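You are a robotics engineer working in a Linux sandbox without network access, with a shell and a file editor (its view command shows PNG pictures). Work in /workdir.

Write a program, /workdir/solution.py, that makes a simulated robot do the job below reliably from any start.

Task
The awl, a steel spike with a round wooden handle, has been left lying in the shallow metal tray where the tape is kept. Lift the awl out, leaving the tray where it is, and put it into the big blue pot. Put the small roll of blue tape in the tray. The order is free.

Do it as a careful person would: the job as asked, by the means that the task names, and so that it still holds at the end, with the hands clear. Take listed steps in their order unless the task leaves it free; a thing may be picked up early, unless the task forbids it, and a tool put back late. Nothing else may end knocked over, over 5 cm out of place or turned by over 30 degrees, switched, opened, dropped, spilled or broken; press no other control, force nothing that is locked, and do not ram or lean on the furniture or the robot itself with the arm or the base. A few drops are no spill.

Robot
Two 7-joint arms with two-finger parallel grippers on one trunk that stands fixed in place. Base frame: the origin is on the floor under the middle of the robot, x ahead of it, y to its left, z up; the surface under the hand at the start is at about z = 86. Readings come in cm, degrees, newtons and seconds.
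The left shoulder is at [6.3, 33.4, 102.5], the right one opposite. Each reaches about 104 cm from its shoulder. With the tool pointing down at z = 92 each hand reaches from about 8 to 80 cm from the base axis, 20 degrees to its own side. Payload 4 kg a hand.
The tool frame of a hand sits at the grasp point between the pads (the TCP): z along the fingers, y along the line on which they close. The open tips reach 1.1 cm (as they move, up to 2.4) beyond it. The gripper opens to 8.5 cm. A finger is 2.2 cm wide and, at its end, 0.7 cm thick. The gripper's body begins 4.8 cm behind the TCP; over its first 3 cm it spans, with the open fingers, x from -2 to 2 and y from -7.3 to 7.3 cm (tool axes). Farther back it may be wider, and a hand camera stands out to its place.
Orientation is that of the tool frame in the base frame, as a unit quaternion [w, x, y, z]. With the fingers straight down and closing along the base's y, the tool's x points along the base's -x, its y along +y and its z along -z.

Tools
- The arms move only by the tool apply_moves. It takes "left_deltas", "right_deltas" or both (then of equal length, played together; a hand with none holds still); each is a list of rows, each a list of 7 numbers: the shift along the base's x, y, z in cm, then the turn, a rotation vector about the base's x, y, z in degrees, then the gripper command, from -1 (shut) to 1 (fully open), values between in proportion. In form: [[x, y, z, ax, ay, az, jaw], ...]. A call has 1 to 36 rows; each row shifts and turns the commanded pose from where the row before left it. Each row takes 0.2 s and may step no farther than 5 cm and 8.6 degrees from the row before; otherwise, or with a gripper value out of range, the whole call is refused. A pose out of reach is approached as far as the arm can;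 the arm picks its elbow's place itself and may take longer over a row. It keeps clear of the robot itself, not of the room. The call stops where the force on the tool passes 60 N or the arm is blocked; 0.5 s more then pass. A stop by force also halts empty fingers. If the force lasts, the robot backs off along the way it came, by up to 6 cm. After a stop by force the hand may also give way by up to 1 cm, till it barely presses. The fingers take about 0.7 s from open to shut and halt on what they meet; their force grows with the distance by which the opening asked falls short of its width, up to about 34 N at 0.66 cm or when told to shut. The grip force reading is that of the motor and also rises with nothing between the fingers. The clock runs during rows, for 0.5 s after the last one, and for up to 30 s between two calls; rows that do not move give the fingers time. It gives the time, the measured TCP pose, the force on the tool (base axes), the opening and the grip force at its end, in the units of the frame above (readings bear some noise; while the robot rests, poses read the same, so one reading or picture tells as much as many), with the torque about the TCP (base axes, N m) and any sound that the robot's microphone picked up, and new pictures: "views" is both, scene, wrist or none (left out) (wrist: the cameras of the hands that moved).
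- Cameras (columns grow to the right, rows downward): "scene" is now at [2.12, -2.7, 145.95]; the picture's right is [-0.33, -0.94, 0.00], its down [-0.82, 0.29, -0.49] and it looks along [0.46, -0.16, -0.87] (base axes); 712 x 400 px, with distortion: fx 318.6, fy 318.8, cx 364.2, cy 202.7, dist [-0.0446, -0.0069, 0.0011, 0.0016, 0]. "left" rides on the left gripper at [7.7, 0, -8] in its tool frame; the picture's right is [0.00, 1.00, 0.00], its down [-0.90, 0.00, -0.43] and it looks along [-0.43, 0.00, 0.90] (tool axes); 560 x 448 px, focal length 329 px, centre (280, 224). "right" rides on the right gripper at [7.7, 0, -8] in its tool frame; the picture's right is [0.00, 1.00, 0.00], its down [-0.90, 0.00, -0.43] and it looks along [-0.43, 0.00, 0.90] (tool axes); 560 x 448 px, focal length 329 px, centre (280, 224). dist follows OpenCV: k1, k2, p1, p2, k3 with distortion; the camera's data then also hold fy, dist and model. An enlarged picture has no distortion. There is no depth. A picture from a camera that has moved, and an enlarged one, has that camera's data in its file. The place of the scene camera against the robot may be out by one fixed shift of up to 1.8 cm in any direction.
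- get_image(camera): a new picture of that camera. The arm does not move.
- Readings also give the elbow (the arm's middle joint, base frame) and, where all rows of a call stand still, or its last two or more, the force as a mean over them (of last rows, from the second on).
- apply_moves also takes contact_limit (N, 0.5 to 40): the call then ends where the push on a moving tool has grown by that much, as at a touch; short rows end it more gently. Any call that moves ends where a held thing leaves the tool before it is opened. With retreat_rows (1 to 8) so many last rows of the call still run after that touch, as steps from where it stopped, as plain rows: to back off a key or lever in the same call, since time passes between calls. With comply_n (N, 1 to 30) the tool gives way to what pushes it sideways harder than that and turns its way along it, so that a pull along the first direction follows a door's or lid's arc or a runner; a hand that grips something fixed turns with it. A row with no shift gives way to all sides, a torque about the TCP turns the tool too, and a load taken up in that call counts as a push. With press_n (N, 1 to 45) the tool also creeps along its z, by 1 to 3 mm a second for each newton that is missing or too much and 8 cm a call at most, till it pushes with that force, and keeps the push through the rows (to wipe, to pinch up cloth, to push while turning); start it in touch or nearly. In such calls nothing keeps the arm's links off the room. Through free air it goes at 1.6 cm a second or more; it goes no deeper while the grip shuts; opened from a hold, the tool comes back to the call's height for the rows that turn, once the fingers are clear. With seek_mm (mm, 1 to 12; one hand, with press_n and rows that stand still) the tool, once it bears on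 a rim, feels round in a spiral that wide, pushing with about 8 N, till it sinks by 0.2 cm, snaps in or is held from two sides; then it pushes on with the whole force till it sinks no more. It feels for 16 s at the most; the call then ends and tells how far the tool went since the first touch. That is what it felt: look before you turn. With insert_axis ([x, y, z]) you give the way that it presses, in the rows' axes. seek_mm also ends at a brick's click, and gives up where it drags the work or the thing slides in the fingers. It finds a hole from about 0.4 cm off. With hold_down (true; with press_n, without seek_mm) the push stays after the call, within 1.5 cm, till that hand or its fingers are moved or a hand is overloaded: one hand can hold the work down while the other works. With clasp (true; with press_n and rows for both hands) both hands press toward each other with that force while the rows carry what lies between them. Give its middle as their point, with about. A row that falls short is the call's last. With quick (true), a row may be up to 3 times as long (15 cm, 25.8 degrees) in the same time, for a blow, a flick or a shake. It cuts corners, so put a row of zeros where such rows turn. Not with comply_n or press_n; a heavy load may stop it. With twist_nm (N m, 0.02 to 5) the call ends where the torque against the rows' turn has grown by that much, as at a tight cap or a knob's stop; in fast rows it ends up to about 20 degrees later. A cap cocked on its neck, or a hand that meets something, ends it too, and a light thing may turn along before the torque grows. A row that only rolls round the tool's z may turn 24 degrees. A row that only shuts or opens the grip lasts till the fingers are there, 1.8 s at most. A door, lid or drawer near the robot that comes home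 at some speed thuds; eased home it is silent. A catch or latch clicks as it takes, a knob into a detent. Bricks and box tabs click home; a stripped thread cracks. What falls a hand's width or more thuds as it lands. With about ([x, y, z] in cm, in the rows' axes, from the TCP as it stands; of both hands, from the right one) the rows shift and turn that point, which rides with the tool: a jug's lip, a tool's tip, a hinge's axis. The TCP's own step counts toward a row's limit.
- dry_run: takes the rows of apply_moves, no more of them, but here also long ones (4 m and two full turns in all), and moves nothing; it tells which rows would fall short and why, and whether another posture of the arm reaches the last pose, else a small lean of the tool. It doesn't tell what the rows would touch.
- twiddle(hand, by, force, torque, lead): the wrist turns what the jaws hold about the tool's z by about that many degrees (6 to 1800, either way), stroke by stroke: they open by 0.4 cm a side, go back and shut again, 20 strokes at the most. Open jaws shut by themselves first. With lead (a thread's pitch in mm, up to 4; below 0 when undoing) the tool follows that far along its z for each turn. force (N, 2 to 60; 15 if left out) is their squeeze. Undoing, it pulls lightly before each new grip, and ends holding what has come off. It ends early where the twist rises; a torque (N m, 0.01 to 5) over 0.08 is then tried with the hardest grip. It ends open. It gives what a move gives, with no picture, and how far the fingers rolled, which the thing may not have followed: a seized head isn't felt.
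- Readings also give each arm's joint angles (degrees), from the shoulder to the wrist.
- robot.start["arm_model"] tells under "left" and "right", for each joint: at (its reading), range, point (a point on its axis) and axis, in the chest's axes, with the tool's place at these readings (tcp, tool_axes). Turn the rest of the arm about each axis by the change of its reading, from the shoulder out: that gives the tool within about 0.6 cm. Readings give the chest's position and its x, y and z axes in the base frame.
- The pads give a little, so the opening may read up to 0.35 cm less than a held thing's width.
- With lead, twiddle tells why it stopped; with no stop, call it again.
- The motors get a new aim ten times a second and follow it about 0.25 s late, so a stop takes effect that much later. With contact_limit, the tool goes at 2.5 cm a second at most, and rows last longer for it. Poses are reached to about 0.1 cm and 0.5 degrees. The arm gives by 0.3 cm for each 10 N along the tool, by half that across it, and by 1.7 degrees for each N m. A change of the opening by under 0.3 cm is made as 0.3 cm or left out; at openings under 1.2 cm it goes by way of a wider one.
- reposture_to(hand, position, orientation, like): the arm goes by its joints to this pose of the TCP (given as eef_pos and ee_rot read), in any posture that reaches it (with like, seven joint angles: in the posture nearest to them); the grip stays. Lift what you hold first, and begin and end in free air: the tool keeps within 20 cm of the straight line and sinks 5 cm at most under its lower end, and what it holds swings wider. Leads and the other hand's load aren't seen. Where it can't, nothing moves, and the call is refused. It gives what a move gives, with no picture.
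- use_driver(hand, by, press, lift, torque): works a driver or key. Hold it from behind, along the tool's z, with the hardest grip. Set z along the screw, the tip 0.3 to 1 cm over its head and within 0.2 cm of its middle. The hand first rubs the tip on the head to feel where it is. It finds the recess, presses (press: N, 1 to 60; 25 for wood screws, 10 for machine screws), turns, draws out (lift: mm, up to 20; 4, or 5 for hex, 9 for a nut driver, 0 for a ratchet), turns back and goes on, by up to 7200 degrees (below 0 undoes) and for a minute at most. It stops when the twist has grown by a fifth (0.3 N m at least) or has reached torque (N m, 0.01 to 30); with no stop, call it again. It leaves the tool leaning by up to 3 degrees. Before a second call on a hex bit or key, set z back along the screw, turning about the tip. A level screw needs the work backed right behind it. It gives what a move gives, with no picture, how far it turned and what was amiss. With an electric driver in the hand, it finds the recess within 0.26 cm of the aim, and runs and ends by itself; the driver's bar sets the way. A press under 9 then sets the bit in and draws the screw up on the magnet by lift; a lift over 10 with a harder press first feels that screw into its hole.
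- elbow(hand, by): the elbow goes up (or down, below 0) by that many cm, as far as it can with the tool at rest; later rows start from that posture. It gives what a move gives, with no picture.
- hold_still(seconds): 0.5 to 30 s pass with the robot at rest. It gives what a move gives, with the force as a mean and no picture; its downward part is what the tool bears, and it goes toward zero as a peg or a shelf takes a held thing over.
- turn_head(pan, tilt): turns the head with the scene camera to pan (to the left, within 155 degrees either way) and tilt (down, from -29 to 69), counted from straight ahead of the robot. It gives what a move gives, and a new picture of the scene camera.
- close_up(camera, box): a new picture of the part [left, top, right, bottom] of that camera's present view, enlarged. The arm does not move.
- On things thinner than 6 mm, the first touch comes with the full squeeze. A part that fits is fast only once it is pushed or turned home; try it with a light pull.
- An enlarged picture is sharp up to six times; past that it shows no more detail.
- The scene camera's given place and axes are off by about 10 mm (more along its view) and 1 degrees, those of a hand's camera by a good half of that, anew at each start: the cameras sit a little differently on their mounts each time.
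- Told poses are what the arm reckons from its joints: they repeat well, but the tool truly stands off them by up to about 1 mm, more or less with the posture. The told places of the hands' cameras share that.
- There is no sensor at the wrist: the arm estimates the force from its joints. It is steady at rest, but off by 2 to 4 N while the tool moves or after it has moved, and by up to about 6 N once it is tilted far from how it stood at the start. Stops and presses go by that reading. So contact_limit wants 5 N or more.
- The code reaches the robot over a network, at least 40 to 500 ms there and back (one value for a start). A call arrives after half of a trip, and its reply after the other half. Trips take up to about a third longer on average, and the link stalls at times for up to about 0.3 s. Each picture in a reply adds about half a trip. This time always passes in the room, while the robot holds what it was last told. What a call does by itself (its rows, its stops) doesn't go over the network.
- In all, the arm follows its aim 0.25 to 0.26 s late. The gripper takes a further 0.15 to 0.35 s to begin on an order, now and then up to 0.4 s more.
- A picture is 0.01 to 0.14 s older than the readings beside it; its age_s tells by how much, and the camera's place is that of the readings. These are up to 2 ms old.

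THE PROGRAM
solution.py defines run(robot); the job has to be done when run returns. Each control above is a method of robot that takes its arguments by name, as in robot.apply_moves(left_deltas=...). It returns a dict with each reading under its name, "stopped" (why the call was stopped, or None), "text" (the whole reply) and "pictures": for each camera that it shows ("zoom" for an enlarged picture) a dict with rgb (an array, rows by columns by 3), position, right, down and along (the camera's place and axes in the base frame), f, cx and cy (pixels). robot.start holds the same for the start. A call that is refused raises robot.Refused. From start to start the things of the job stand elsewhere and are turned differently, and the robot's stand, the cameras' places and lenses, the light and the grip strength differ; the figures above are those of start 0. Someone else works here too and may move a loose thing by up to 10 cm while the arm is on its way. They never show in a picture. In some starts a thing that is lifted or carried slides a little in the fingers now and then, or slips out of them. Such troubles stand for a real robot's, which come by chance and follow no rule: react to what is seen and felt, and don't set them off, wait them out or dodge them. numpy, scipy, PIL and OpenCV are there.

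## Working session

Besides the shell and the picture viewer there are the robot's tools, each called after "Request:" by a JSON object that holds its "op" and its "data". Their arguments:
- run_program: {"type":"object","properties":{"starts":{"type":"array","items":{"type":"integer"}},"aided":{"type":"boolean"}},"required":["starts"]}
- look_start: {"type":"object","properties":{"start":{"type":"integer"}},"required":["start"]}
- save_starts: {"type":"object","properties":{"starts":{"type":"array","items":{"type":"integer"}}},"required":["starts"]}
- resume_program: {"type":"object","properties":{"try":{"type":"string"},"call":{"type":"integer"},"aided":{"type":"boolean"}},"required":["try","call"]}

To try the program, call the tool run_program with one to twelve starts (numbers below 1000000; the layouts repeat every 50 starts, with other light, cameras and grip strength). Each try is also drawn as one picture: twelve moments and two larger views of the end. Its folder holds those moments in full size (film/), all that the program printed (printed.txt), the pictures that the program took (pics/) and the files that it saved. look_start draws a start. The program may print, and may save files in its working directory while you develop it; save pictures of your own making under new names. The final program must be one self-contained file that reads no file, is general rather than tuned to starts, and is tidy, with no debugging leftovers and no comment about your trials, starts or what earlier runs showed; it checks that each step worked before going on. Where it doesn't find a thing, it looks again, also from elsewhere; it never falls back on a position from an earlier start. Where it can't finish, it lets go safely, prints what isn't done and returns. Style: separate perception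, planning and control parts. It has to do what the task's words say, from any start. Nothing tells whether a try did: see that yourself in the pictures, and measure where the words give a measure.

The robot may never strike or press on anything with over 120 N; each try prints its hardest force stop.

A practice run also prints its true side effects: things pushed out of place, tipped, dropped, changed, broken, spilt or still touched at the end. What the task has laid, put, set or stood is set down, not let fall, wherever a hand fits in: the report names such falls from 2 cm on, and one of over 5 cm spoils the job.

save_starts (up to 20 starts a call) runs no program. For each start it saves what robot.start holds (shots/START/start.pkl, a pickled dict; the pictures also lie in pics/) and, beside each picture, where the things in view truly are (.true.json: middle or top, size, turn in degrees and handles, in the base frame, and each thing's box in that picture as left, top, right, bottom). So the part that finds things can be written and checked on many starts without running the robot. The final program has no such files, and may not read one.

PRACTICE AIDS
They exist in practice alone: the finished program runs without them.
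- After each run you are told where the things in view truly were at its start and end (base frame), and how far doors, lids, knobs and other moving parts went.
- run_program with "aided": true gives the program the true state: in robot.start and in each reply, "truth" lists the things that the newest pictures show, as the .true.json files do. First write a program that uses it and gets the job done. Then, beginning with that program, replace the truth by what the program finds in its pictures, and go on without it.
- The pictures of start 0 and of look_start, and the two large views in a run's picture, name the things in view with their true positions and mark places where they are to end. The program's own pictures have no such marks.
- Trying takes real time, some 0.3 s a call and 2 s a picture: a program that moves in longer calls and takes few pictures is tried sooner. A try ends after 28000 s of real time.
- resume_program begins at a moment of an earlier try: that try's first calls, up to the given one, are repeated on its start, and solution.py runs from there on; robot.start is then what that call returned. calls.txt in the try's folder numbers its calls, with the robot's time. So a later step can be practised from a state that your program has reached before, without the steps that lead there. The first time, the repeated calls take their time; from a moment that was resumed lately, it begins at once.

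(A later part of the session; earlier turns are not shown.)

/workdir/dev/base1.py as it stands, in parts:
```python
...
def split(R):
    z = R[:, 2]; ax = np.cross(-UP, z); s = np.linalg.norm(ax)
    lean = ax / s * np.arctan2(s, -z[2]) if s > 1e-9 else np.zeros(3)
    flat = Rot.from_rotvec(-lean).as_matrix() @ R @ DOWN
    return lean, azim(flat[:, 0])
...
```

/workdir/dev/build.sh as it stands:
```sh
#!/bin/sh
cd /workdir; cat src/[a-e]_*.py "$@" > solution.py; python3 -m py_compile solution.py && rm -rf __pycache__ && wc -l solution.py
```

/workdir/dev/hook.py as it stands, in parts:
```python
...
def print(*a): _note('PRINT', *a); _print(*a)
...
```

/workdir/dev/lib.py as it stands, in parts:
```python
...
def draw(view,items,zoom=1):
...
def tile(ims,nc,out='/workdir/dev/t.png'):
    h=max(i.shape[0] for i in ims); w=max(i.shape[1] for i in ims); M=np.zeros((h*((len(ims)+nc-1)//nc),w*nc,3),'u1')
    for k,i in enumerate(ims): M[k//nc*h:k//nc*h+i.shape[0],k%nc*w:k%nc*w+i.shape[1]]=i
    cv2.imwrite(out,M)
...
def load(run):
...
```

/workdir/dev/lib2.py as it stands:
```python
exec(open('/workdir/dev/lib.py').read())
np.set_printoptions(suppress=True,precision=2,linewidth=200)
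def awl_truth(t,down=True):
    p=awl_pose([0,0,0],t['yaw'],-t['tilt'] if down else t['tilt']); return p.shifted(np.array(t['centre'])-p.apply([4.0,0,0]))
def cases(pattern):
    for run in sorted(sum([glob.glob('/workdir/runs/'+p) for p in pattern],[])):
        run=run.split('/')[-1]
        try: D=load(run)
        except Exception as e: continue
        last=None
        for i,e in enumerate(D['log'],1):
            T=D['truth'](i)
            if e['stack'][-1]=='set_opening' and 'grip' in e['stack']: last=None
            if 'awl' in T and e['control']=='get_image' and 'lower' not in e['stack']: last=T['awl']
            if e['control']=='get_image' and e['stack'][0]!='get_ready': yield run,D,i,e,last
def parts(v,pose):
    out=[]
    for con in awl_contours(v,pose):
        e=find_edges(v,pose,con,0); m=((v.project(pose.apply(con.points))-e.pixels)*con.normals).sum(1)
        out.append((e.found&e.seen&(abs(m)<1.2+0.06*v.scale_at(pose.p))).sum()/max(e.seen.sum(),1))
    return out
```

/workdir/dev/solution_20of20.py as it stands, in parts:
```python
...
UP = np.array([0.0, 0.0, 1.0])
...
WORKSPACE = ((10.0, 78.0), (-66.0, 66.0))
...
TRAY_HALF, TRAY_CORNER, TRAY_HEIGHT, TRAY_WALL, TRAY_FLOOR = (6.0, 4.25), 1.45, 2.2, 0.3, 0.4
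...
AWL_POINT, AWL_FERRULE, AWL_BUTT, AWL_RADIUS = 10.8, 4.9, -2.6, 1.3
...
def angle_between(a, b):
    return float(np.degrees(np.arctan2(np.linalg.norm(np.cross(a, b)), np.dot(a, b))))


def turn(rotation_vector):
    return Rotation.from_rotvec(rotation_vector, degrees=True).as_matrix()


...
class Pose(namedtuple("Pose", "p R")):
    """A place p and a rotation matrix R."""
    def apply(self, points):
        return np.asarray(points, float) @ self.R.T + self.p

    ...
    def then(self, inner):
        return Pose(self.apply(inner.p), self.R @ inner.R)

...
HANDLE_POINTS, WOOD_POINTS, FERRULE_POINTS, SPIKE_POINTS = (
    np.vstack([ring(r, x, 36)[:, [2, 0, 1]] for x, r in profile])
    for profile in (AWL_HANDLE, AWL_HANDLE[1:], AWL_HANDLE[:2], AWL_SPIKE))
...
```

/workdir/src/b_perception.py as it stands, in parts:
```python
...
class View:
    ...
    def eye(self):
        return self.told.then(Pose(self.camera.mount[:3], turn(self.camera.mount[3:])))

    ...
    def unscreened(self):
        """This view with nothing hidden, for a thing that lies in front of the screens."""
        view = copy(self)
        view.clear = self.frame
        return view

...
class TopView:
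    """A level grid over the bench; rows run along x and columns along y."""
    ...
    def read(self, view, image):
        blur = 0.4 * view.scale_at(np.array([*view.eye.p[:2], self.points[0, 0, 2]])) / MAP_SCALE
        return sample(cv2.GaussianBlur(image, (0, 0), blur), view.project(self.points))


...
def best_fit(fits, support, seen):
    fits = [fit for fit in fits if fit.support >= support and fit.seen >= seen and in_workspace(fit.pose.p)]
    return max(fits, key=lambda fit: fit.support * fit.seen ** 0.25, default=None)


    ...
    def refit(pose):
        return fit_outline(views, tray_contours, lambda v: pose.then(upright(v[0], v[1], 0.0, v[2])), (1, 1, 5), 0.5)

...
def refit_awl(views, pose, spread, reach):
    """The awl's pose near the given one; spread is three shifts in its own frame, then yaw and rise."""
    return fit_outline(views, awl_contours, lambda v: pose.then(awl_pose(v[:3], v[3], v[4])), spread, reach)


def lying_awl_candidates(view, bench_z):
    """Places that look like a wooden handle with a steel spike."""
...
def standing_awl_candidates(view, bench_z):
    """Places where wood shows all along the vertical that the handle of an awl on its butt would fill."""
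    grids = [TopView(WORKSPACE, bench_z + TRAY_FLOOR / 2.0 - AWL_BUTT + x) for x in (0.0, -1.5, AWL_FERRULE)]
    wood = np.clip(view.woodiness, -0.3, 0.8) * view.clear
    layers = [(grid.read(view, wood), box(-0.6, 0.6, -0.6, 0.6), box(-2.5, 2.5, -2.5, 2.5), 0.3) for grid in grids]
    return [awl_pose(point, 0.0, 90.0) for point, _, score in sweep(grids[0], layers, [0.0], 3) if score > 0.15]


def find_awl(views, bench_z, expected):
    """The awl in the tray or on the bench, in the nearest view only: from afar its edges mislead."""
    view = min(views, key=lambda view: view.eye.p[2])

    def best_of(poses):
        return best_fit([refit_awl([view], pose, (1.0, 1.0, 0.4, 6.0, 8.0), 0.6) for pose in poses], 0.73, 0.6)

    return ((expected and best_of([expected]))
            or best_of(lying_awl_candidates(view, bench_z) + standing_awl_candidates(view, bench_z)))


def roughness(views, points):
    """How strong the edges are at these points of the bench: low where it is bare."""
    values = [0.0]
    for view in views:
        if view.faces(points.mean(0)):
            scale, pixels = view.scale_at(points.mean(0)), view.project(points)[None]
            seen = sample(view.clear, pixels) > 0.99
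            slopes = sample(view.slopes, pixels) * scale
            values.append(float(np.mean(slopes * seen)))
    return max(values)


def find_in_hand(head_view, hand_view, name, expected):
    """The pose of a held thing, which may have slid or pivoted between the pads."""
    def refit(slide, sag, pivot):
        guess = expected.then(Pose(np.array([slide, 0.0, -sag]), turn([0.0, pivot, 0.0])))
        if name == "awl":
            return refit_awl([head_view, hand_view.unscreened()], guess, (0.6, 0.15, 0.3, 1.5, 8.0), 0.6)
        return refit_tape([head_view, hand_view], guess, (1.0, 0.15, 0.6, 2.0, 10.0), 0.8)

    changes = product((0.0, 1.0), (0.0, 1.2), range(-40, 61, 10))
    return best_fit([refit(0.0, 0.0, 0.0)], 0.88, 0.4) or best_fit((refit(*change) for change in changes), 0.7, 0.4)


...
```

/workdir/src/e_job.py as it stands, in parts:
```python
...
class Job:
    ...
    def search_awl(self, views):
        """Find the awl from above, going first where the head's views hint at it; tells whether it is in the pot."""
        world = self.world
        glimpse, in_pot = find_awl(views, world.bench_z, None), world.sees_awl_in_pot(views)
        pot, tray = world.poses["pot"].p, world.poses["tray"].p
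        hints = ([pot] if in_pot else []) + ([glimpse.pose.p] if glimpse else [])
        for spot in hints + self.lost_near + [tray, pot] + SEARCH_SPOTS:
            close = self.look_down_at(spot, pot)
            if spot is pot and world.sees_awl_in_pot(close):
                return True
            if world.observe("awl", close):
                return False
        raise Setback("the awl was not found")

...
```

```bash
cd /workdir && python3 - <<'EOF'
p='src/b_perception.py'; s=open(p).read()
s=s.replace('''    """Places where wood shows all along the vertical that the handle of an awl on its butt would fill."""
    grids = [TopView(WORKSPACE, bench_z + TRAY_FLOOR / 2.0 - AWL_BUTT + x) for x in (0.0, -1.5, AWL_FERRULE)]''','''    """Places where the handle and the ferrule of an awl on its butt would show, the one straight over the other."""
    grids = [TopView(WORKSPACE, bench_z + TRAY_FLOOR / 2.0 - AWL_BUTT + x) for x in (0.0, AWL_FERRULE)]''')
s=s.replace('''    changes = product((0.0, 1.0), (0.0, 1.2), range(-40, 61, 10))
    return best_fit([refit(0.0, 0.0, 0.0)], 0.88, 0.4) or best_fit((refit(*change) for change in changes), 0.7, 0.4)
''','''    changes, seen = product((0.0, 1.0), (0.0, 1.2), range(-40, 61, 10)), 0.65 if name == "awl" else 0.4
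    return best_fit([refit(0.0, 0.0, 0.0)], 0.88, seen) or best_fit((refit(*change) for change in changes), 0.7, seen)
''')
open(p,'w').write(s)
EOF
cat > dev/t3.py <<'EOF'
exec(open('/workdir/dev/lib2.py').read())
D=load('028_start1053')
ims=[]
for i,side in ((52,'right'),(58,'right'),(64,'right'),(134,'left')):
    tool=D['tool'](i,side); hold=Pose(np.array([0,0,1.3]),np.column_stack([[-.7071,0,-.7071],[0,1,0],np.cross([-.7071,0,-.7071],[0,1,0])]))
    exp=tool.then(hold); hv,zv=D['view'](i+1),D['view'](i+2)
    f=find_in_hand(zv,hv,'awl',exp); print(i,exp.apply([4,0,0]),D['truth'](i)['awl']['centre'],f and (f.pose.apply([4,0,0]),f[1:]))
    fs=[refit_awl([zv,hv.unscreened()],exp.then(Pose(np.array([a,0,-b]),turn([0,c,0]))),(0.6,0.15,0.3,1.5,8),0.6) for a,b,c in product((0.0, 1.0), (0.0, 1.2), range(-40, 61, 10))]
    print('   ',sorted([(round(f.seen,2),round(f.support,2)) for f in fs])[-5:])
    if i in (52,134): ims+=[draw(hv,[(exp,HANDLE_POINTS)]),cv2.resize(draw(zv,[(exp,HANDLE_POINTS)]),(448,448))]
tile(ims,2)
EOF
python3 dev/t3.py
```

```text
52 [43.8   7.09 92.38] [43.6, 6.1, 92.7] None
    [(np.float64(0.9), np.float64(0.49)), (np.float64(0.9), np.float64(0.55)), (np.float64(0.92), np.float64(0.59)), (np.float64(1.0), np.float64(0.52)), (np.float64(1.0), np.float64(0.58))]
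58 [44.16  7.2  91.15] [43.9, 6.1, 91.1] (array([44.09,  8.05, 88.69]), (np.float64(0.7610062893081762), np.float64(0.6666666666666666)))
    [(np.float64(0.9), np.float64(0.54)), (np.float64(0.93), np.float64(0.57)), (np.float64(0.96), np.float64(0.54)), (np.float64(1.0), np.float64(0.53)), (np.float64(1.0), np.float64(0.55))]
64 [44.18  7.2  92.21] [44.0, 6.2, 92.4] None
    [(np.float64(0.89), np.float64(0.54)), (np.float64(0.93), np.float64(0.57)), (np.float64(0.95), np.float64(0.53)), (np.float64(1.0), np.float64(0.55)), (np.float64(1.0), np.float64(0.56))]
134 [44.05 13.12 92.47] [44.0, 13.8, 93.1] None
    [(np.float64(0.86), np.float64(0.48)), (np.float64(0.87), np.float64(0.61)), (np.float64(0.95), np.float64(0.52)), (np.float64(0.99), np.float64(0.64)), (np.float64(1.0), np.float64(0.58))]
```

```bash
cd /workdir && python3 - <<'EOF'
p='src/b_perception.py'; s=open(p).read()
s=s.replace('''    changes, seen = product((0.0, 1.0), (0.0, 1.2), range(-40, 61, 10)), 0.65 if name == "awl" else 0.4
    return best_fit([refit(0.0, 0.0, 0.0)], 0.88, seen) or best_fit((refit(*change) for change in changes), 0.7, seen)
''','''    unmoved = refit(0.0, 0.0, 0.0)
    if name == "awl" and unmoved.seen < 0.65:  # the spike is hidden, and the handle alone tells too little
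        return None
    changes = product((0.0, 1.0), (0.0, 1.2), range(-40, 61, 10))
    return best_fit([unmoved], 0.88, 0.4) or best_fit((refit(*change) for change in changes), 0.7, 0.4)
''')
open(p,'w').write(s)
EOF
cat > dev/t4.py <<'EOF'
# how well false standing candidates fit, and whether finding is changed, on all logged search views
exec(open('/workdir/dev/lib2.py').read())
from multiprocessing import Pool
def one(run):
    cv2.setNumThreads(1)
    try: D=load(run)
    except Exception: return []
    out=[]
    for i,e in enumerate(D['log'],1):
        if e['control']!='get_image' or e['stack'][0]=='get_ready': continue
        cam=e['args']['camera']
        if not('search_awl' in e['stack'] or 'survey' in e['stack'] or ('hover' in e['stack'] and cam!='scene' and e['stack'][0]=='awl_into_pot')): continue
        v=D['view'](i); fs=[refit_awl([v],c,(1,1,.4,6,8),0.6) for c in standing_awl_candidates(v,D['z'])]
        f=best_fit(fs,0.0,0.6)
        if f: out.append((round(float(f.support),2),run,i,cam,f.pose.p.round(1).tolist(),D['truth'](i).get('awl',{}).get('centre')))
    return out
if __name__=='__main__':
    runs=[r.split('/')[-1] for p in ('013','014','015','016','017','018','019','027') for r in sorted(glob.glob('/workdir/runs/'+p+'*'))]
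    with Pool(6) as P: R=sum(P.map(one,runs),[])
    print(len(R))
    for kind in (True,False):
        for r in sorted([r for r in R if (r[3]=='scene')==kind],reverse=True)[:14]: print(r)
EOF
nproc; time python3 dev/t4.py
```

```text
2
522
(0.79, '027_start1053', 82, 'scene', [44.7, 9.9, 89.9], [45.7, 10.1, 93.2])
(0.7, '019_start164', 16, 'scene', [72.1, 40.4, 88.9], [44.6, 2.0, 88.1])
(0.67, '015_start79', 16, 'scene', [65.1, 43.9, 89.4], [39.6, 7.0, 88.1])
(0.66, '016_start120', 51, 'scene', [14.5, -38.2, 89.6], [34.2, -18.8, 91.2])
(0.65, '016_start120', 70, 'scene', [14.5, -38.3, 89.6], [34.2, -18.8, 91.2])
(0.65, '016_start120', 16, 'scene', [14.7, -38.3, 89.3], [34.6, 2.0, 88.1])
(0.64, '027_start1079', 51, 'scene', [66.6, 45.2, 89.3], [42.3, -27.5, 91.2])
(0.64, '027_start1071', 16, 'scene', [15.6, -33.2, 89.4], [34.6, -3.0, 88.1])
(0.64, '019_start153', 91, 'scene', [70.1, 44.1, 88.9], [46.6, -34.5, 91.1])
(0.64, '017_start150', 16, 'scene', [65.2, 44.0, 89.3], [39.6, 7.0, 88.1])
(0.63, '027_start1071', 51, 'scene', [15.6, -33.2, 89.3], [25.6, -30.9, 91.2])
(0.63, '027_start1045', 16, 'scene', [66.2, 39.8, 88.9], [39.6, 2.0, 88.1])
(0.63, '027_start1042', 51, 'scene', [15.1, -31.2, 89.2], [41.4, -41.9, 91.2])
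(0.63, '016_start111', 51, 'scene', [14.8, -56.4, 88.9], [34.1, -46.3, 91.2])
(0.92, '027_start1053', 110, 'right', [45.8, 10.2, 89.2], [45.7, 10.1, 93.2])
(0.88, '027_start1053', 106, 'right', [45.5, 10.3, 89.3], [45.7, 10.1, 93.2])
(0.87, '027_start1053', 88, 'right', [45.7, 10.3, 89.0], [45.7, 10.1, 93.2])
(0.84, '015_start106', 19, 'right', [44.6, 7.5, 88.8], [44.6, 2.0, 88.1])
(0.83, '027_start1053', 85, 'right', [45.7, 10.2, 88.6], [45.7, 10.1, 93.2])
(0.83, '014_start76', 19, 'right', [44.6, 7.5, 88.6], [44.6, 2.0, 88.1])
(0.82, '014_start101', 115, 'right', [39.7, 6.7, 88.5], [39.4, 1.3, 88.2])
(0.81, '019_start161', 19, 'right', [34.5, 2.5, 88.6], [34.6, -3.0, 88.1])
(0.81, '017_start151', 23, 'right', [39.6, 6.2, 88.4], [39.6, 2.0, 88.1])
(0.81, '014_start71', 19, 'right', [34.6, 2.4, 88.4], [34.6, -3.0, 88.1])
(0.81, '014_start70', 19, 'right', [34.6, 7.4, 88.5], [34.6, 2.0, 88.1])
(0.8, '027_start1053', 129, 'right', [42.3, 10.2, 87.7], [38.8, 10.0, 89.5])
(0.8, '027_start1045', 19, 'right', [39.7, 7.5, 88.5], [39.6, 2.0, 88.1])
(0.8, '027_start1043', 19, 'right', [44.6, 2.5, 88.7], [44.6, -3.0, 88.1])
real	0m54.478s
user	1m35.519s
sys	0m6.952s
```

```bash
cd /workdir && cat > dev/t4.py <<'EOF'
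exec(open('/workdir/dev/lib2.py').read())
from multiprocessing import Pool
def one(run):
    cv2.setNumThreads(1)
    try: D=load(run)
    except Exception: return []
    out=[]; head=None
    for i,e in enumerate(D['log'],1):
        if e['control']!='get_image' or e['stack'][0]!='awl_into_pot': continue
        cam=e['args']['camera']
        if cam=='scene': head=i; continue
        if not('search_awl' in e['stack'] or 'hover' in e['stack']): continue
        v=D['view'](i); C=standing_awl_candidates(v,D['z'])
        f=best_fit([refit_awl([v],c,(1,1,.4,6,8),0.6) for c in C],0.6,0.6)
        if f:
            h=D['view'](head)
            g=best_fit([refit_awl([v,h],c,(1,1,.4,6,8),0.6) for c in C],0.0,0.6)
            l=best_fit([refit_awl([v],c,(1,1,.4,6,8),0.6) for c in lying_awl_candidates(v,D['z'])],0.0,0.6)
            out.append((g and round(float(g.support),2),round(float(f.support),2),l and round(float(l.support),2),round(angle_between(UP,v.eye.p-f.pose.p)),run,i,f.pose.p.round(1).tolist(),D['truth'](i).get('awl',{}).get('centre')))
    return out
if __name__=='__main__':
    runs=[r.split('/')[-1] for p in ('013','014','015','016','017','018','019','027','028') for r in sorted(glob.glob('/workdir/runs/'+p+'*'))]
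    with Pool(2) as P: R=sum(P.map(one,runs),[])
    print(len(R),'joint, single, lying, angle')
    for r in sorted(R,key=lambda r:-(r[0] or 0))[:32]: print(r)
EOF
time python3 dev/t4.py
```

```text
212 joint, single, lying, angle
(0.83, 0.87, 0.69, 33, '028_start1053', 37, [45.3, 10.4, 89.0], [45.7, 10.1, 93.2])
(0.81, 0.87, 0.39, 17, '028_start1053', 19, [45.6, 10.2, 88.6], [45.7, 10.1, 93.2])
(0.81, 0.88, 0.47, 17, '028_start1053', 99, [45.6, 10.1, 88.6], [45.7, 10.0, 93.2])
(0.8, 0.88, 0.84, 32, '027_start1053', 106, [45.5, 10.3, 89.3], [45.7, 10.1, 93.2])
(0.8, 0.87, 0.59, 33, '028_start1053', 117, [45.4, 10.3, 89.1], [45.7, 10.0, 93.2])
(0.79, 0.87, 0.48, 15, '027_start1053', 88, [45.7, 10.3, 89.0], [45.7, 10.1, 93.2])
(0.79, 0.92, 0.45, 19, '027_start1053', 110, [45.8, 10.2, 89.2], [45.7, 10.1, 93.2])
(0.79, 0.86, 0.45, 17, '028_start1053', 96, [45.6, 10.1, 88.7], [45.7, 10.0, 93.2])
(0.78, 0.78, 0.96, 31, '017_start123', 27, [34.6, 12.0, 87.8], [34.6, 7.0, 88.1])
(0.76, 0.83, 0.49, 1, '027_start1053', 85, [45.7, 10.2, 88.6], [45.7, 10.1, 93.2])
(0.75, 0.75, 0.96, 32, '017_start129', 27, [39.6, 11.9, 87.7], [39.6, 7.0, 88.1])
(0.75, 0.8, 0.57, 22, '028_start1053', 41, [45.7, 10.0, 88.1], [45.7, 10.1, 93.2])
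(0.72, 0.72, 0.97, 31, '027_start1079', 27, [39.6, 11.9, 87.7], [39.6, 7.0, 88.1])
(0.72, 0.84, 0.57, 21, '028_start1053', 123, [45.7, 10.1, 88.2], [45.7, 10.0, 93.2])
(0.71, 0.71, 0.97, 30, '017_start152', 27, [39.7, 11.9, 87.6], [39.6, 7.0, 88.1])
(0.69, 0.64, 0.86, 33, '015_start106', 71, [45.7, 3.1, 88.7], [45.7, -1.9, 89.6])
(0.69, 0.72, 0.93, 16, '017_start125', 23, [34.7, 2.5, 88.4], [34.6, -3.0, 88.1])
(0.68, 0.74, 0.95, 15, '015_start108', 23, [34.7, 2.5, 88.3], [34.6, -3.0, 88.1])
(0.68, 0.75, 0.95, 20, '027_start1071', 23, [34.6, 0.9, 88.4], [34.6, -3.0, 88.1])
(0.67, 0.69, 0.94, 22, '014_start71', 23, [34.6, 0.7, 88.1], [34.6, -3.0, 88.1])
(0.67, 0.72, 0.94, 20, '014_start75', 23, [34.6, 1.1, 88.2], [34.6, -3.0, 88.1])
(0.67, 0.74, 0.96, 20, '015_start70', 23, [34.6, 5.8, 88.5], [34.6, 2.0, 88.1])
(0.67, 0.74, 0.94, 16, '016_start117', 23, [34.7, 7.4, 88.4], [34.6, 2.0, 88.1])
(0.67, 0.73, 0.95, 16, '027_start1009', 23, [34.6, 2.5, 88.2], [34.6, -3.0, 88.1])
(0.66, 0.72, 0.93, 16, '019_start159', 23, [34.6, 2.4, 88.4], [34.6, -3.0, 88.1])
(0.65, 0.73, 0.96, 19, '016_start121', 23, [34.6, 1.0, 88.5], [34.6, -3.0, 88.1])
(0.65, 0.72, 0.95, 16, '027_start1022', 23, [44.8, 2.5, 88.2], [44.6, -3.0, 88.1])
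(0.64, 0.73, 0.92, 15, '015_start105', 23, [39.7, 2.4, 88.0], [39.6, -3.0, 88.1])
(0.64, 0.76, 0.92, 21, '015_start106', 45, [44.6, 3.9, 88.7], [44.7, -0.1, 88.8])
(0.64, 0.72, 0.96, 20, '016_start115', 23, [39.6, 10.8, 88.4], [39.6, 7.0, 88.1])
(0.64, 0.76, 0.97, 19, '016_start120', 23, [34.6, 6.2, 88.4], [34.6, 2.0, 88.1])
(0.64, 0.71, 0.94, 16, '017_start123', 23, [34.7, 12.5, 88.3], [34.6, 7.0, 88.1])
real	3m40.826s
user	6m25.353s
sys	0m4.726s
```

```bash
cd /workdir && python3 - <<'EOF'
p='src/b_perception.py'; s=open(p).read()
s=s.replace('''    return ((expected and best_of([expected]))
            or best_of(lying_awl_candidates(view, bench_z) + standing_awl_candidates(view, bench_z)))
''','''    return ((expected and best_of([expected])) or best_of(lying_awl_candidates(view, bench_z))
            or best_of(standing_awl_candidates(view, bench_z)))
''')
open(p,'w').write(s)
p='src/e_job.py'; s=open(p).read()
s=s.replace('''        world = self.world
        glimpse, in_pot =''','''        world = self.world
        world.poses["awl"] = None
        glimpse, in_pot =''')
open(p,'w').write(s)
EOF
cat > dev/t4.py <<'EOF'
exec(open('/workdir/dev/lib2.py').read())
from multiprocessing import Pool
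def one(run):
    cv2.setNumThreads(1)
    try: D=load(run)
    except Exception: return []
    out=[]
    for i,e in enumerate(D['log'],1):
        if e['control']!='get_image' or e['stack'][0]!='awl_into_pot': continue
        if not('search_awl' in e['stack'] or 'survey' in e['stack']): continue
        v=D['view'](i); C=standing_awl_candidates(v,D['z'])
        f=best_fit([refit_awl([v],c,(1,1,.4,6,8),0.6) for c in C],0.68,0.6)
        if f:
            l=best_fit([refit_awl([v],c,(1,1,.4,6,8),0.6) for c in lying_awl_candidates(v,D['z'])],0.0,0.6)
            if not l or l.support<0.8: out.append((round(float(f.support),2),l and round(float(l.support),2),run,i,e['args']['camera'],f.pose.p.round(1).tolist(),D['truth'](i).get('awl',{}).get('centre')))
    return out
if __name__=='__main__':
    runs=[r.split('/')[-1] for p in ('009','011','012','013','014','015','016','017','018','019','027') for r in sorted(glob.glob('/workdir/runs/'+p+'*'))]
    with Pool(2) as P: R=sum(P.map(one,runs),[])
    for r in sorted(R,key=lambda r:-(r[0] or 0)): print(r)
EOF
time python3 dev/t4.py; dev/build.sh dev/hook.py dev/resume1053.py
```

```text
(0.91, 0.77, '012_start56', 237, 'right', [43.4, -10.1, 89.1], [43.8, -10.7, 92.8])
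(0.89, 0.75, '012_start56', 167, 'right', [43.4, -10.0, 89.0], [43.8, -10.7, 92.8])
(0.88, 0.55, '012_start56', 219, 'right', [43.8, -10.2, 89.2], [43.8, -10.7, 92.8])
(0.87, 0.75, '012_start56', 62, 'right', [43.4, -10.1, 89.0], [43.8, -10.7, 92.8])
(0.87, 0.48, '027_start1053', 88, 'right', [45.7, 10.3, 89.0], [45.7, 10.1, 93.2])
(0.86, 0.42, '012_start56', 123, 'right', [43.9, -10.7, 88.4], [43.8, -10.7, 92.8])
(0.86, 0.46, '012_start56', 149, 'right', [43.7, -10.1, 89.3], [43.8, -10.7, 92.8])
(0.85, 0.58, '012_start56', 44, 'right', [43.7, -10.2, 89.2], [43.8, -10.7, 92.8])
(0.85, 0.57, '012_start56', 114, 'right', [43.7, -10.2, 89.2], [43.8, -10.7, 92.8])
(0.83, 0.79, '012_start56', 132, 'right', [43.4, -10.1, 89.0], [43.8, -10.7, 92.8])
(0.83, 0.49, '027_start1053', 85, 'right', [45.7, 10.2, 88.6], [45.7, 10.1, 93.2])
(0.79, 0.51, '012_start56', 155, 'right', [43.7, -10.7, 88.7], [43.8, -10.7, 92.8])
(0.79, 0.75, '012_start56', 193, 'right', [44.0, -10.6, 88.4], [43.8, -10.7, 92.8])
(0.79, 0.63, '012_start56', 228, 'right', [43.8, -10.7, 88.2], [43.8, -10.7, 92.8])
(0.79, 0.61, '027_start1053', 82, 'scene', [44.7, 9.9, 89.9], [45.7, 10.1, 93.2])
(0.77, 0.53, '012_start56', 41, 'right', [43.7, -10.4, 89.0], [43.8, -10.7, 92.8])
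(0.77, 0.57, '012_start56', 184, 'right', [43.7, -9.6, 89.4], [43.8, -10.7, 92.8])
(0.77, 0.51, '012_start56', 190, 'right', [43.7, -10.6, 88.7], [43.8, -10.7, 92.8])
(0.72, 0.6, '012_start56', 79, 'right', [43.6, -9.7, 89.2], [43.8, -10.7, 92.8])
(0.7, 0.51, '012_start56', 85, 'right', [43.6, -10.6, 88.8], [43.8, -10.7, 92.8])
(0.7, 0.71, '019_start164', 16, 'scene', [72.1, 40.4, 88.9], [44.6, 2.0, 88.1])
1487 solution.py
real	2m36.042s
user	4m33.542s
sys	0m4.170s
```

Request:
{"op": "resume_program", "data": {"try": "027_start1053", "call": 82, "aided": true}}

```text
start 1053: the program ran to its end; ended at 278 s after 128 calls; force stops 0; side effects: none; picture: runs/029_start1053/film.png
truly, at the start (base frame, cm): awl middle [44.6, 7.0, 88.1], turned -91.0 degrees; slop pot middle [46.6, -33.0, 91.0], turned -169.0 degrees; insulating tape middle [57.8, 39.5, 86.9], turned -125.0 degrees; scrap tray top [44.0, 10.0, 86.4], turned -90.0 degrees; scrap tray middle [44.0, 10.0, 87.1], turned -90.0 degrees; mixing cup middle [67.0, -31.0, 89.0], turned -90.0 degrees; wire brush middle [59.6, 3.0, 87.8], turned -87.0 degrees; stirring stick middle [64.0, -41.0, 86.1], turned -15.0 degrees; sponge middle [75.0, 24.0, 87.6]
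truly, at the end (base frame, cm): awl middle [46.6, -33.0, 91.1], turned -92.0 degrees; slop pot middle [46.6, -33.1, 91.0], turned -169.0 degrees; insulating tape middle [45.0, 9.8, 87.3], turned -125.0 degrees; scrap tray top [45.0, 9.8, 86.4], turned -90.0 degrees; foam offcut middle [56.0, 66.0, 86.5], turned -90.0 degrees; water jug middle [67.0, -57.0, 93.2], turned 10.0 degrees; stirring stick middle [64.0, -41.0, 86.1], turned -15.0 degrees; foam offcut middle [60.0, 61.9, 86.5], turned -90.0 degrees; right bench drawer middle [50.1, -44.7, 73.9], slid to 0.0 (shut 0.0, open 33.0)
truly, parts that move: right bench drawer slides from 0 (shut) to 330 (open) mm: 0 at the start, 0 to 0 on the way, 0 at the end; middle bench drawer slides from 0 (shut) to 330 (open) mm: 0 at the start, 0 to 0 on the way, 0 at the end; left bench drawer slides from 0 (shut) to 330 (open) mm: 0 at the start, 0 to 0 on the way, 0 at the end
Trying again: the awl had to be laid down for a better grip.
Trying again: the awl slipped out of the fingers.
Done: the awl is in the pot and the tape lies in the tray.
```

```bash
cd /workdir && cp dev/solution_20of20.py solution.py; python3 dev/show.py 029_start1053 14 75 | cut -c1-210; grep -h . runs/012_start56/printed.txt | head -20
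```

```text
15 look  [awl [45.7, 10.1, 93.2] 2.0 90] [pot [46.6, -33.0, 91.0] -169.0 0] [tape [57.8, 39.5, 86.9] -125.0 0]
       cal 85.77 [528, 459, 718]
16 look scene
       find pot 1 ([46.54, -32.95, 85.77], 'x', [1.0, 0.0, 0.0], 's0.93 v1.00') 0.0s
       find tray 1 ([43.95, 10.06, 85.77], 'x', [0.01, 1.0, 0.0], 's0.76 v1.00') 1.1s
       find tape 1 ([57.83, 39.62, 86.81], 'x', [-0.04, -0.03, 1.0], 's1.00 v1.00') 0.0s
       find pot 1 ([46.54, -32.95, 85.77], 'x', [1.0, 0.0, 0.0], 's0.93 v1.00') 0.0s
18 apply_mov search_awl>look_down_at>bring_up>travel>move t133.0 r [ 44.7   9.9 108.8] w8.51 F[ 1 -1  0] q[ 43  40 -13  41   8 100  46] 
19 look right [tray [44.0, 10.0, 87.1] -90.0 0]
       find awl 1 ([45.6, 10.21, 89.0], 'x', [-0.01, 0.01, 1.0], 's0.82 v1.00') 1.5s
21 apply_mov take>hover>bring_up>travel>move t139.1 r [ 44.7  10.3 102.8] w8.51 F[ 0 -1 -1] q[ 36  42 -28  53  18  89 122] 
22 look scene
23 look right
       find awl 2 ([45.76, 10.03, 88.55], 'x', [-0.01, -0.01, 1.0], 's0.92 v1.00') 0.0s
       find tray 2 ([43.89, 9.93, 85.77], 'x', [0.01, 1.0, 0.0], 's0.83 v1.00') 0.0s
25 apply_mov take>hover>move t142.0 r [45.  10.  93.2] w5.63 F[2 0 2] q[ 67  34  -2 100  64  48  65] 
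26 look scene
27 look right
       find awl 2 ([45.94, 9.93, 88.69], 'x', [0.02, -0.01, 1.0], 's0.88 v0.84') 0.0s
28 apply_mov take>grip>move t143.1 r [44.9 10.  92.7] w5.63 F[ 0 -1  2] q[ 67  35  -2 100  65  48  64] 
29 apply_mov take>grip>feel_towards t145.2 r [45.   9.9 89.7] w5.63 F[ 1 -1  1] q[ 68  38   0 102  70  45  58] 
30 apply_mov take>grip>set_opening t147.2 r [45.   9.9 89.7] w2.56 F[ 1 -1  1] q[ 68  38   0 102  70  45  58] 
31 apply_mov take>move t148.6 r [45.   9.9 94.5] w2.56 F[ 2 -2  2] q[ 66  33  -3 100  64  49  66] 
33 apply_mov set_down>move t153.7 r [43.8 10.2 93. ] w2.56 F[-1  0 -1] q[  4  39 -45 100  -8  26  60] 
34 look scene [awl [43.6, 6.5, 92.7] -92.0 49]
35 look right
36 look scene
       in hand awl None
       find tray 3 ([43.89, 10.07, 85.77], 'x', [0.0, 1.0, 0.0], 's0.69 v0.62') 0.0s
37 apply_mov set_down>lower>move t155.0 r [43.9 10.2 93.1] w2.56 F[ 0  0 -1] q[  4  39 -44 100  -8  26  60] 
38 apply_mov set_down>lower>feel_towards t158.1 r [43.9 10.2 89. ] w2.56 F[ 0 -2  1] q[  5  43 -44 103  -7  19  62] stopped in row 12 (right hand): the force on the tool changed by as much as was asked; the com
39 apply_mov set_down>release>set_opening t159.7 r [43.9 10.2 89. ] w3.58 F[ 0 -1  0] q[  5  43 -44 103  -7  19  62] 
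40 apply_mov set_down>move t160.8 r [43.9  8.4 91.5] w3.58 F[ 0 -1 -2] q[  1  40 -46 104  -7  22  62] 
       PRINT Trying again: the awl had to be laid down for a better grip.
41 apply_mov park>travel>rise>move t163.4 r [ 43.9   8.3 102.8] w3.58 F[-1  0  0] q[ 36  38 -24  58  15  86  33] 
43 apply_mov park>travel>move t166.9 r [ 30.  -44.1 113.8] w8.48 F[0 1 0] q[-15  -7   9  96   1  91  74] 
44 look scene [awl [43.5, 6.4, 88.2] -93.0 39]
       find pot 1 ([46.54, -32.95, 85.77], 'x', [1.0, 0.0, 0.0], 's0.94 v1.00') 0.0s
       find tray 1 ([43.96, 10.08, 85.77], 'x', [0.01, 1.0, 0.0], 's0.88 v1.00') 0.0s
       find tape 1 ([57.86, 39.63, 86.8], 'x', [-0.04, -0.04, 1.0], 's0.98 v1.00') 0.0s
       find pot 1 ([46.54, -32.95, 85.77], 'x', [1.0, 0.0, 0.0], 's0.94 v1.00') 0.0s
46 apply_mov search_awl>look_down_at>bring_up>travel>move t172.2 r [ 43.9  10.9 108.6] w8.48 F[0 0 0] q[ 41  42 -25  41  17 100  42] 
47 look right
       find awl 1 ([43.57, 10.6, 87.42], 'x', [-0.06, -0.99, 0.14], 's0.96 v1.00') 1.4s
49 apply_mov take>hover>bring_up>travel>move t176.1 r [ 43.7  10.8 102.8] w8.48 F[-1  0 -1] q[ 39  41 -23  53  15  88  29] 
50 look scene
51 look right
       find awl 2 ([43.57, 10.65, 87.33], 'x', [-0.06, -0.98, 0.18], 's0.96 v1.00') 0.0s
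       find tray 2 ([43.81, 10.16, 85.77], 'x', [-0.0, 1.0, 0.0], 's0.88 v1.00') 0.0s
53 apply_mov take>hover>move t178.6 r [43.5 10.8 92.4] w3.68 F[ 1  0 -1] q[ 42  47 -21  61  18  80  26] 
54 look scene
55 look right
       find awl 2 ([43.52, 10.61, 87.19], 'x', [-0.06, -0.98, 0.16], 's0.96 v1.00') 0.0s
56 apply_mov take>grip>move t179.7 r [43.6 10.7 91.8] w3.68 F[0 0 0] q[ 41  47 -21  62  18  78  26] 
57 apply_mov take>grip>feel_towards t181.9 r [43.5 10.7 88.9] w3.68 F[1 0 1] q[ 42  49 -20  64  19  75  25] 
58 apply_mov take>grip>set_opening t183.7 r [43.5 10.8 89. ] w2.53 F[ 1 -1  3] q[ 42  49 -20  64  18  75  25] 
59 apply_mov take>move t185.1 r [43.5 10.8 93.6] w2.53 F[ 0 -2 -1] q[ 42  46 -21  60  18  81  26] 
61 apply_mov set_down>move t187.0 r [44.3  2.3 95.5] w1.44 F[ 1 -1 -1] q[ 21  32 -28  85   9  60  39] stopped in row 7 (right hand): the held thing left the tool; the commanded pose is now the measured one
62 apply_mov set_down>move>set_opening t188.6 r [44.2  2.3 95.5] w2.53 F[ 1  0 -1] q[ 21  32 -28  85   9  60  39] 
       PRINT Trying again: the awl slipped out of the fingers.
63 apply_mov park>travel>rise>move t190.3 r [ 44.2   2.3 102.8] w2.53 F[-1 -2 -2] q[ 29  32 -26  69  13  82  35] 
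65 apply_mov park>travel>move t193.7 r [ 30.  -44.1 113.7] w8.51 F[ 0 -2  1] q[-17  -7   6  96   1  91  73] 
66 look scene [awl [44.1, 5.8, 88.2] -91.0 28]
       find pot 1 ([46.55, -32.94, 85.77], 'x', [1.0, 0.0, 0.0], 's0.94 v1.00') 0.0s
       find tray 1 ([44.38, 9.89, 85.77], 'x', [0.0, 1.0, 0.0], 's0.85 v1.00') 0.0s
       find tape 1 ([57.84, 39.63, 86.83], 'x', [-0.06, -0.05, 1.0], 's0.98 v1.00') 0.0s
       find pot 1 ([46.55, -32.94, 85.77], 'x', [1.0, 0.0, 0.0], 's0.94 v1.00') 0.0s
68 apply_mov search_awl>look_down_at>bring_up>travel>move t199.7 r [ 44.6  10.  108.8] w8.51 F[2 0 1] q[ 39  42 -27  41  18 100  42] 
69 look right [tray [44.4, 9.8, 87.1] -90.0 0]
       find awl 1 ([44.05, 10.04, 87.47], 'x', [-0.03, -0.99, 0.12], 's0.96 v1.00') 1.4s
71 apply_mov take>hover>bring_up>travel>move t204.2 r [ 44.2  10.5 102.7] w8.51 F[0 0 1] q[ 38  41 -25  53  16  88  30] 
72 look scene
73 look right
       find awl 2 ([44.04, 10.06, 87.42], 'x', [-0.03, -0.99, 0.17], 's0.96 v1.00') 0.0s
       find tray 2 ([44.25, 9.88, 85.77], 'x', [-0.0, 1.0, 0.0], 's0.90 v1.00') 0.0s
75 apply_mov take>hover>move t206.7 r [44.1 10.4 92.5] w3.78 F[0 0 1] q[ 46  53 -19  49  22  93  27] 
76 look scene
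inject awl 13 of 19 [ 43.8  -3.3 108. ]
Trying again: the awl was let go.
Trying again: the awl went out of sight.
Trying again: the awl went out of sight.
Trying again: the awl went out of sight.
Trying again: the awl went out of sight.
Trying again: the awl went out of sight.
inject tape 12 of 21 [42.7 18.2 92.7]
Trying again: the tape was let go.
Not done: the awl is not in the pot (the awl went out of sight).
```

```bash
cd /workdir && python3 dev/show.py 029_start1053 76 130 | cut -c1-210 | grep -v "find pot\|find tape"
```

```text
77 look right [awl [44.1, 5.8, 88.2] -91.0 28] [pot [46.6, -33.0, 91.0] -169.0 0] [tape [57.8, 39.5, 86.9] -125.0 0] [tray [44.4, 9.8, 87.1] -90.0 0]
       find awl 2 ([44.02, 9.98, 87.21], 'x', [-0.03, -0.99, 0.14], 's0.91 v1.00') 0.0s
78 apply_mov take>grip>move t207.7 r [44.  10.3 91.8] w3.78 F[1 0 0] q[ 46  54 -19  49  22  92  27] 
79 apply_mov take>grip>feel_towards t209.9 r [44.  10.4 89. ] w3.78 F[2 0 1] q[ 46  55 -19  53  22  88  26] 
80 apply_mov take>grip>set_opening t211.5 r [44.  10.4 89.1] w2.53 F[1 0 2] q[ 46  54 -19  53  22  88  26] 
81 apply_mov take>move t212.9 r [44.  10.3 93.8] w2.53 F[ 1  0 -2] q[ 46  53 -21  48  23  95  27] 
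83 apply_mov set_down>move t219.2 r [ 46.6 -30.2 109.4] w2.56 F[-1 -2 -1] q[-54  28 -44  87 -26  84 108] 
84 look scene [awl [46.7, -31.8, 104.8] -86.0 59]
85 look right [awl [46.7, -31.7, 104.8] -86.0 60]
86 look scene [awl [46.7, -31.7, 104.8] -86.0 59]
       in hand awl ([46.53, -31.3, 105.01], 'shift', [-0.06, -0.22, 0.07], 'turn', [-0.0, 4.0, 2.0], 's0.80 v1.00')
87 apply_mov set_down>lower>move t222.9 r [ 46.8 -30.2 109.4] w2.56 F[ 1 -2  0] q[-52  26 -43  86 -24  84 104] 
88 apply_mov set_down>lower>feel_towards t228.2 r [ 46.8 -30.1  99.8] w2.56 F[ 0 -2 -2] q[-51  33 -41  97 -22  69 111] 
89 look scene [awl [46.7, -32.0, 95.1] -89.0 58] [tray [45.0, 9.8, 87.1] -90.0 0]
90 look right
91 look scene
       in hand awl ([46.57, -31.52, 95.34], 'shift', [0.14, -0.04, 0.14], 'turn', [-0.0, 3.0, 0.0], 's0.84 v1.00')
92 apply_mov set_down>lower>feel_towards t233.3 r [ 46.8 -31.   96.5] w2.56 F[ 1 -1 -1] q[-50  34 -39  99 -20  65 112] 
93 apply_mov set_down>release>set_opening t235.0 r [ 46.8 -31.   96.4] w3.58 F[ 1 -1 -1] q[-50  34 -39  99 -20  65 112] 
94 apply_mov set_down>move t236.2 r [ 46.8 -33.   98.7] w3.58 F[ 2 -1 -3] q[-52  33 -39  95 -19  71 112] 
95 apply_mov look_down_at>bring_up>travel>rise>move t238.8 r [ 46.8 -33.  102.7] w3.58 F[ 0  0 -2] q[-25  18 -33  92  10  73  78] 
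97 apply_mov look_down_at>bring_up>travel>move t241.0 r [ 46.5 -32.9 108.8] w8.51 F[ 0  0 -1] q[-20  15 -26  84   6  83  44] 
98 look right [awl [46.6, -33.0, 91.1] -92.0 51] [pot [46.6, -33.1, 91.0] -169.0 0]
100 apply_mov park>travel>move t243.1 r [ 30.  -44.  113.8] w8.51 F[1 0 0] q[-39  -7 -12  96  -1  91  77] 
101 look scene
       find tray 1 ([44.97, 9.84, 85.77], 'x', [0.0, 1.0, 0.0], 's0.76 v1.00') 0.0s
103 apply_mov take>hover>bring_up>travel>move t247.2 l [ 57.7  39.7 102.8] w8.51 F[0 0 0] q[  6  31  25  70 -13  81   2] 
104 look scene
105 look left
       find tray 2 ([44.98, 9.85, 85.77], 'x', [0.0, 1.0, 0.0], 's0.73 v1.00') 0.0s
107 apply_mov take>hover>move t249.8 l [57.8 39.5 91.3] w8.51 F[0 0 1] q[  5  36  21  82 -13  64  18] 
108 look scene
109 look left
110 apply_mov take>grip>move t250.9 l [57.8 39.6 90.9] w8.51 F[1 0 0] q[  5  36  21  83 -14  63  18] 
111 apply_mov take>grip>feel_towards t253.1 l [57.8 39.5 87.8] w8.51 F[0 0 2] q[  5  38  20  86 -14  58  19] 
112 apply_mov take>grip>set_opening t255.6 l [57.9 39.5 87.9] w6.14 F[0 0 2] q[  4  38  20  86 -14  58  19] 
113 apply_mov take>move t257.0 l [57.8 39.5 92.6] w6.14 F[0 0 0] q[  5  35  20  82 -13  65  18] 
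115 apply_mov set_down>move t261.3 l [45.1  9.9 92.5] w6.14 F[ 1  1 -1] q[ 44  27  20  96 -10  58 -21] 
116 look scene [tape [45.2, 9.9, 91.6] -125.0 0]
117 look left
118 look scene
       in hand tape ([45.1, 9.9, 91.43], 'shift', [-0.07, -0.01, -0.08], 'turn', [0.0, -0.0, 0.0], 's0.97 v0.80')
       find tray 3 ([44.91, 9.79, 85.77], 'x', [0.01, 1.0, 0.0], 's0.86 v0.56') 0.0s
119 apply_mov set_down>lower>move t262.5 l [44.9  9.7 92.6] w6.14 F[ 1  1 -1] q[ 44  27  19  96 -10  58 -21] 
120 apply_mov set_down>lower>feel_towards t265.8 l [44.9  9.9 88.2] w6.14 F[-1  0  1] q[ 43  30  18 100 -11  52 -20] stopped in row 12 (left hand): the force on the tool changed by as much as was asked; the com
121 apply_mov set_down>release>set_opening t267.4 l [44.9  9.8 88.3] w7.17 F[-1  0  1] q[ 43  30  18 100 -11  52 -20] 
122 apply_mov set_down>move t268.5 l [44.9  9.8 91.3] w7.17 F[ 1  0 -1] q[ 44  28  19  98 -10  56 -22] 
123 apply_mov look_down_at>bring_up>travel>rise>move t270.5 l [ 44.9   9.8 102.8] w7.17 F[ 0  0 -1] q[ 44  21  20  85  -7  75 -24] 
125 apply_mov look_down_at>bring_up>travel>move t274.0 l [ 44.9   9.8 108.8] w8.51 F[ 1  1 -2] q[34 19  5 75 -2 86 52] 
126 look left [tape [45.0, 9.8, 87.3] -125.0 0]
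       find tray 1 ([44.98, 9.78, 85.77], 'x', [-0.01, 1.0, 0.0], 's0.94 v1.00') 0.0s
128 apply_mov park>travel>move t277.6 l [ 30.1  44.  113.8] w8.51 F[ 1 -1  0] q[ 8 -9 27 97  4 91 69] 
       PRINT Done: the awl is in the pot and the tape lies in the tray.
```

```bash
cd /workdir && python3 - <<'EOF'
p='src/b_perception.py'; s=open(p).read()
old=s[s.index('    def best_of(poses):\n        return best_fit([refit_awl([view]'):s.index('def roughness(')]
new='''    def refits(poses):
        return [refit_awl([view], pose, (1.0, 1.0, 0.4, 6.0, 8.0), 0.6) for pose in poses]

    fits = refits([expected] if expected else [])
    if not best_fit(fits, 0.73, 0.6):
        fits = refits(lying_awl_candidates(view, bench_z))
        if not best_fit(fits, 0.82, 0.6):
            fits += refits(standing_awl_candidates(view, bench_z))
    return best_fit(fits, 0.73, 0.6)


'''
s=s.replace(old,new); open(p,'w').write(s)
EOF
sed -n 30,46p runs/012_start56/calls.txt; python3 dev/show.py 012_start56 30 42 | cut -c1-200
python3 - <<'EOF'
import pickle, numpy as np
D=pickle.load(open('/workdir/runs/012_start56/log.pkl','rb'))
am=D['start']['arm_model']
def plain(x):
    if isinstance(x,dict): return {k:plain(v) for k,v in x.items()}
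    if isinstance(x,(list,tuple,np.ndarray)): return [plain(v) for v in x]
    return x.item() if hasattr(x,'item') else x
open('/workdir/dev/resume56.py','w').write(f'''

_run2 = run
def run(robot):
    robot.start.setdefault("arm_model", {plain(am)!r})
    _run2(robot)
''')
EOF
```

```text
30 38.8 s apply_moves
31 40.2 s apply_moves
32 40.4 s dry_run
33 43.7 s apply_moves
34 45.4 s apply_moves
35 47.2 s apply_moves
36 47.4 s dry_run
37 50.4 s apply_moves
38 50.6 s get_image
39 52.2 s dry_run
40 55.2 s apply_moves
41 55.3 s get_image
42 56.8 s dry_run
43 58.1 s apply_moves
44 58.3 s get_image
45 59.8 s dry_run
46 61.8 s apply_moves
31 apply_mov take>move>_dropping t40.2 r [44.4  6.4 93.7] w2.55 F[ 1  0 -1] q[46 43 -7 63 11 81 35] 
33 apply_mov set_down>move>_dropping t43.7 r [ 43.8  -3.3 108. ] w2.55 F[-1  1 -2] q[ 15  17 -16  85 -14  69  64] 
34 apply_mov set_down>move>_dropping>set_opening>_dropping t45.4 r [ 43.9  -3.3 108. ] w3.59 F[-1  2 -1] q[ 15  17 -16  85 -14  69  64] 
35 apply_mov set_down>move>_dropping>set_opening>_dropping t47.2 r [ 43.9  -3.3 108. ] w0.00 F[-1  2 -1] q[ 15  17 -16  85 -14  69  64] 
       PRINT Trying again: the awl was let go.
37 apply_mov park>travel>move>_dropping t50.4 r [ 30.  -44.  113.8] w8.53 F[0 0 1] q[-13  -8  11  96   1  91  73] 
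38 look scene [awl [43.8, -10.7, 92.8] -89.0 90] [pot [43.3, -18.3, 91.0] 25.0 0] [tape [40.0, 35.3, 86.9] 50.0 0]
       find pot 1 ([43.28, -18.35, 85.96], 'x', [1.0, 0.0, 0.0], 's0.94 v1.00') 0.0s
       find tray 1 ([44.09, 4.94, 85.96], 'x', [0.01, 1.0, 0.0], 's0.83 v1.00') 0.0s
       find tape 1 ([39.99, 35.19, 86.95], 'x', [0.01, 0.0, 1.0], 's1.00 v1.00') 0.0s
       find pot 1 ([43.28, -18.35, 85.96], 'x', [1.0, 0.0, 0.0], 's0.94 v1.00') 0.0s
40 apply_mov search_awl>look_down_at>bring_up>travel>move>_dropping t55.2 r [ 43.8  -3.2 109. ] w8.53 F[ 0 -1  0] q[ 26  25 -21  68   9  89  43] 
41 look right [tray [44.1, 5.0, 87.1] -90.0 0]
       find pot 1 ([43.29, -18.17, 85.96], 'x', [1.0, 0.0, 0.0], 's0.95 v1.00') 0.0s
       find awl 1 None 1.3s
43 apply_mov search_awl>look_down_at>bring_up>travel>move>_dropping t58.1 r [ 44.1   4.9 109. ] w8.53 F[-2  0  0] q[ 34  34 -22  54  12  94  43] 
```

```bash
cd /workdir && dev/build.sh dev/hook.py dev/resume56.py
```

```text
1491 solution.py
```

Request:
{"op": "resume_program", "data": {"try": "012_start56", "call": 38, "aided": true}}

```text
start 56: the program ran to its end; ended at 231 s after 126 calls; force stops 0; side effects: none; picture: runs/030_start56/film.png
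truly, at the start (base frame, cm): awl middle [44.6, 2.0, 88.1], turned -91.0 degrees; slop pot middle [43.4, -16.6, 91.0], turned 23.0 degrees; insulating tape middle [40.0, 35.3, 86.9], turned 50.0 degrees; scrap tray top [44.0, 5.0, 86.4], turned -90.0 degrees; scrap tray middle [44.0, 5.0, 87.1], turned -90.0 degrees; wire brush middle [59.6, -2.0, 87.8], turned -87.0 degrees
truly, at the end (base frame, cm): awl middle [43.3, -18.2, 91.2], turned -89.0 degrees; slop pot middle [43.3, -18.3, 91.0], turned 25.0 degrees; insulating tape middle [44.0, 5.0, 87.3], turned 109.0 degrees; scrap tray top [44.1, 5.0, 86.4], turned -90.0 degrees; foam offcut middle [56.0, 61.0, 86.5], turned -90.0 degrees; foam offcut middle [60.0, 56.9, 86.5], turned -90.0 degrees; stirring stick middle [64.0, -46.0, 86.1], turned -15.0 degrees
truly, parts that move: left bench drawer slides from 0 (shut) to 330 (open) mm: 0 at the start, 0 to 0 on the way, 0 at the end; right bench drawer slides from 0 (shut) to 330 (open) mm: 0 at the start, 0 to 0 on the way, 0 at the end; middle bench drawer slides from 0 (shut) to 330 (open) mm: 0 at the start, 0 to 0 on the way, 0 at the end
Trying again: the awl had to be laid down for a better grip.
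Done: the awl is in the pot and the tape lies in the tray.
```

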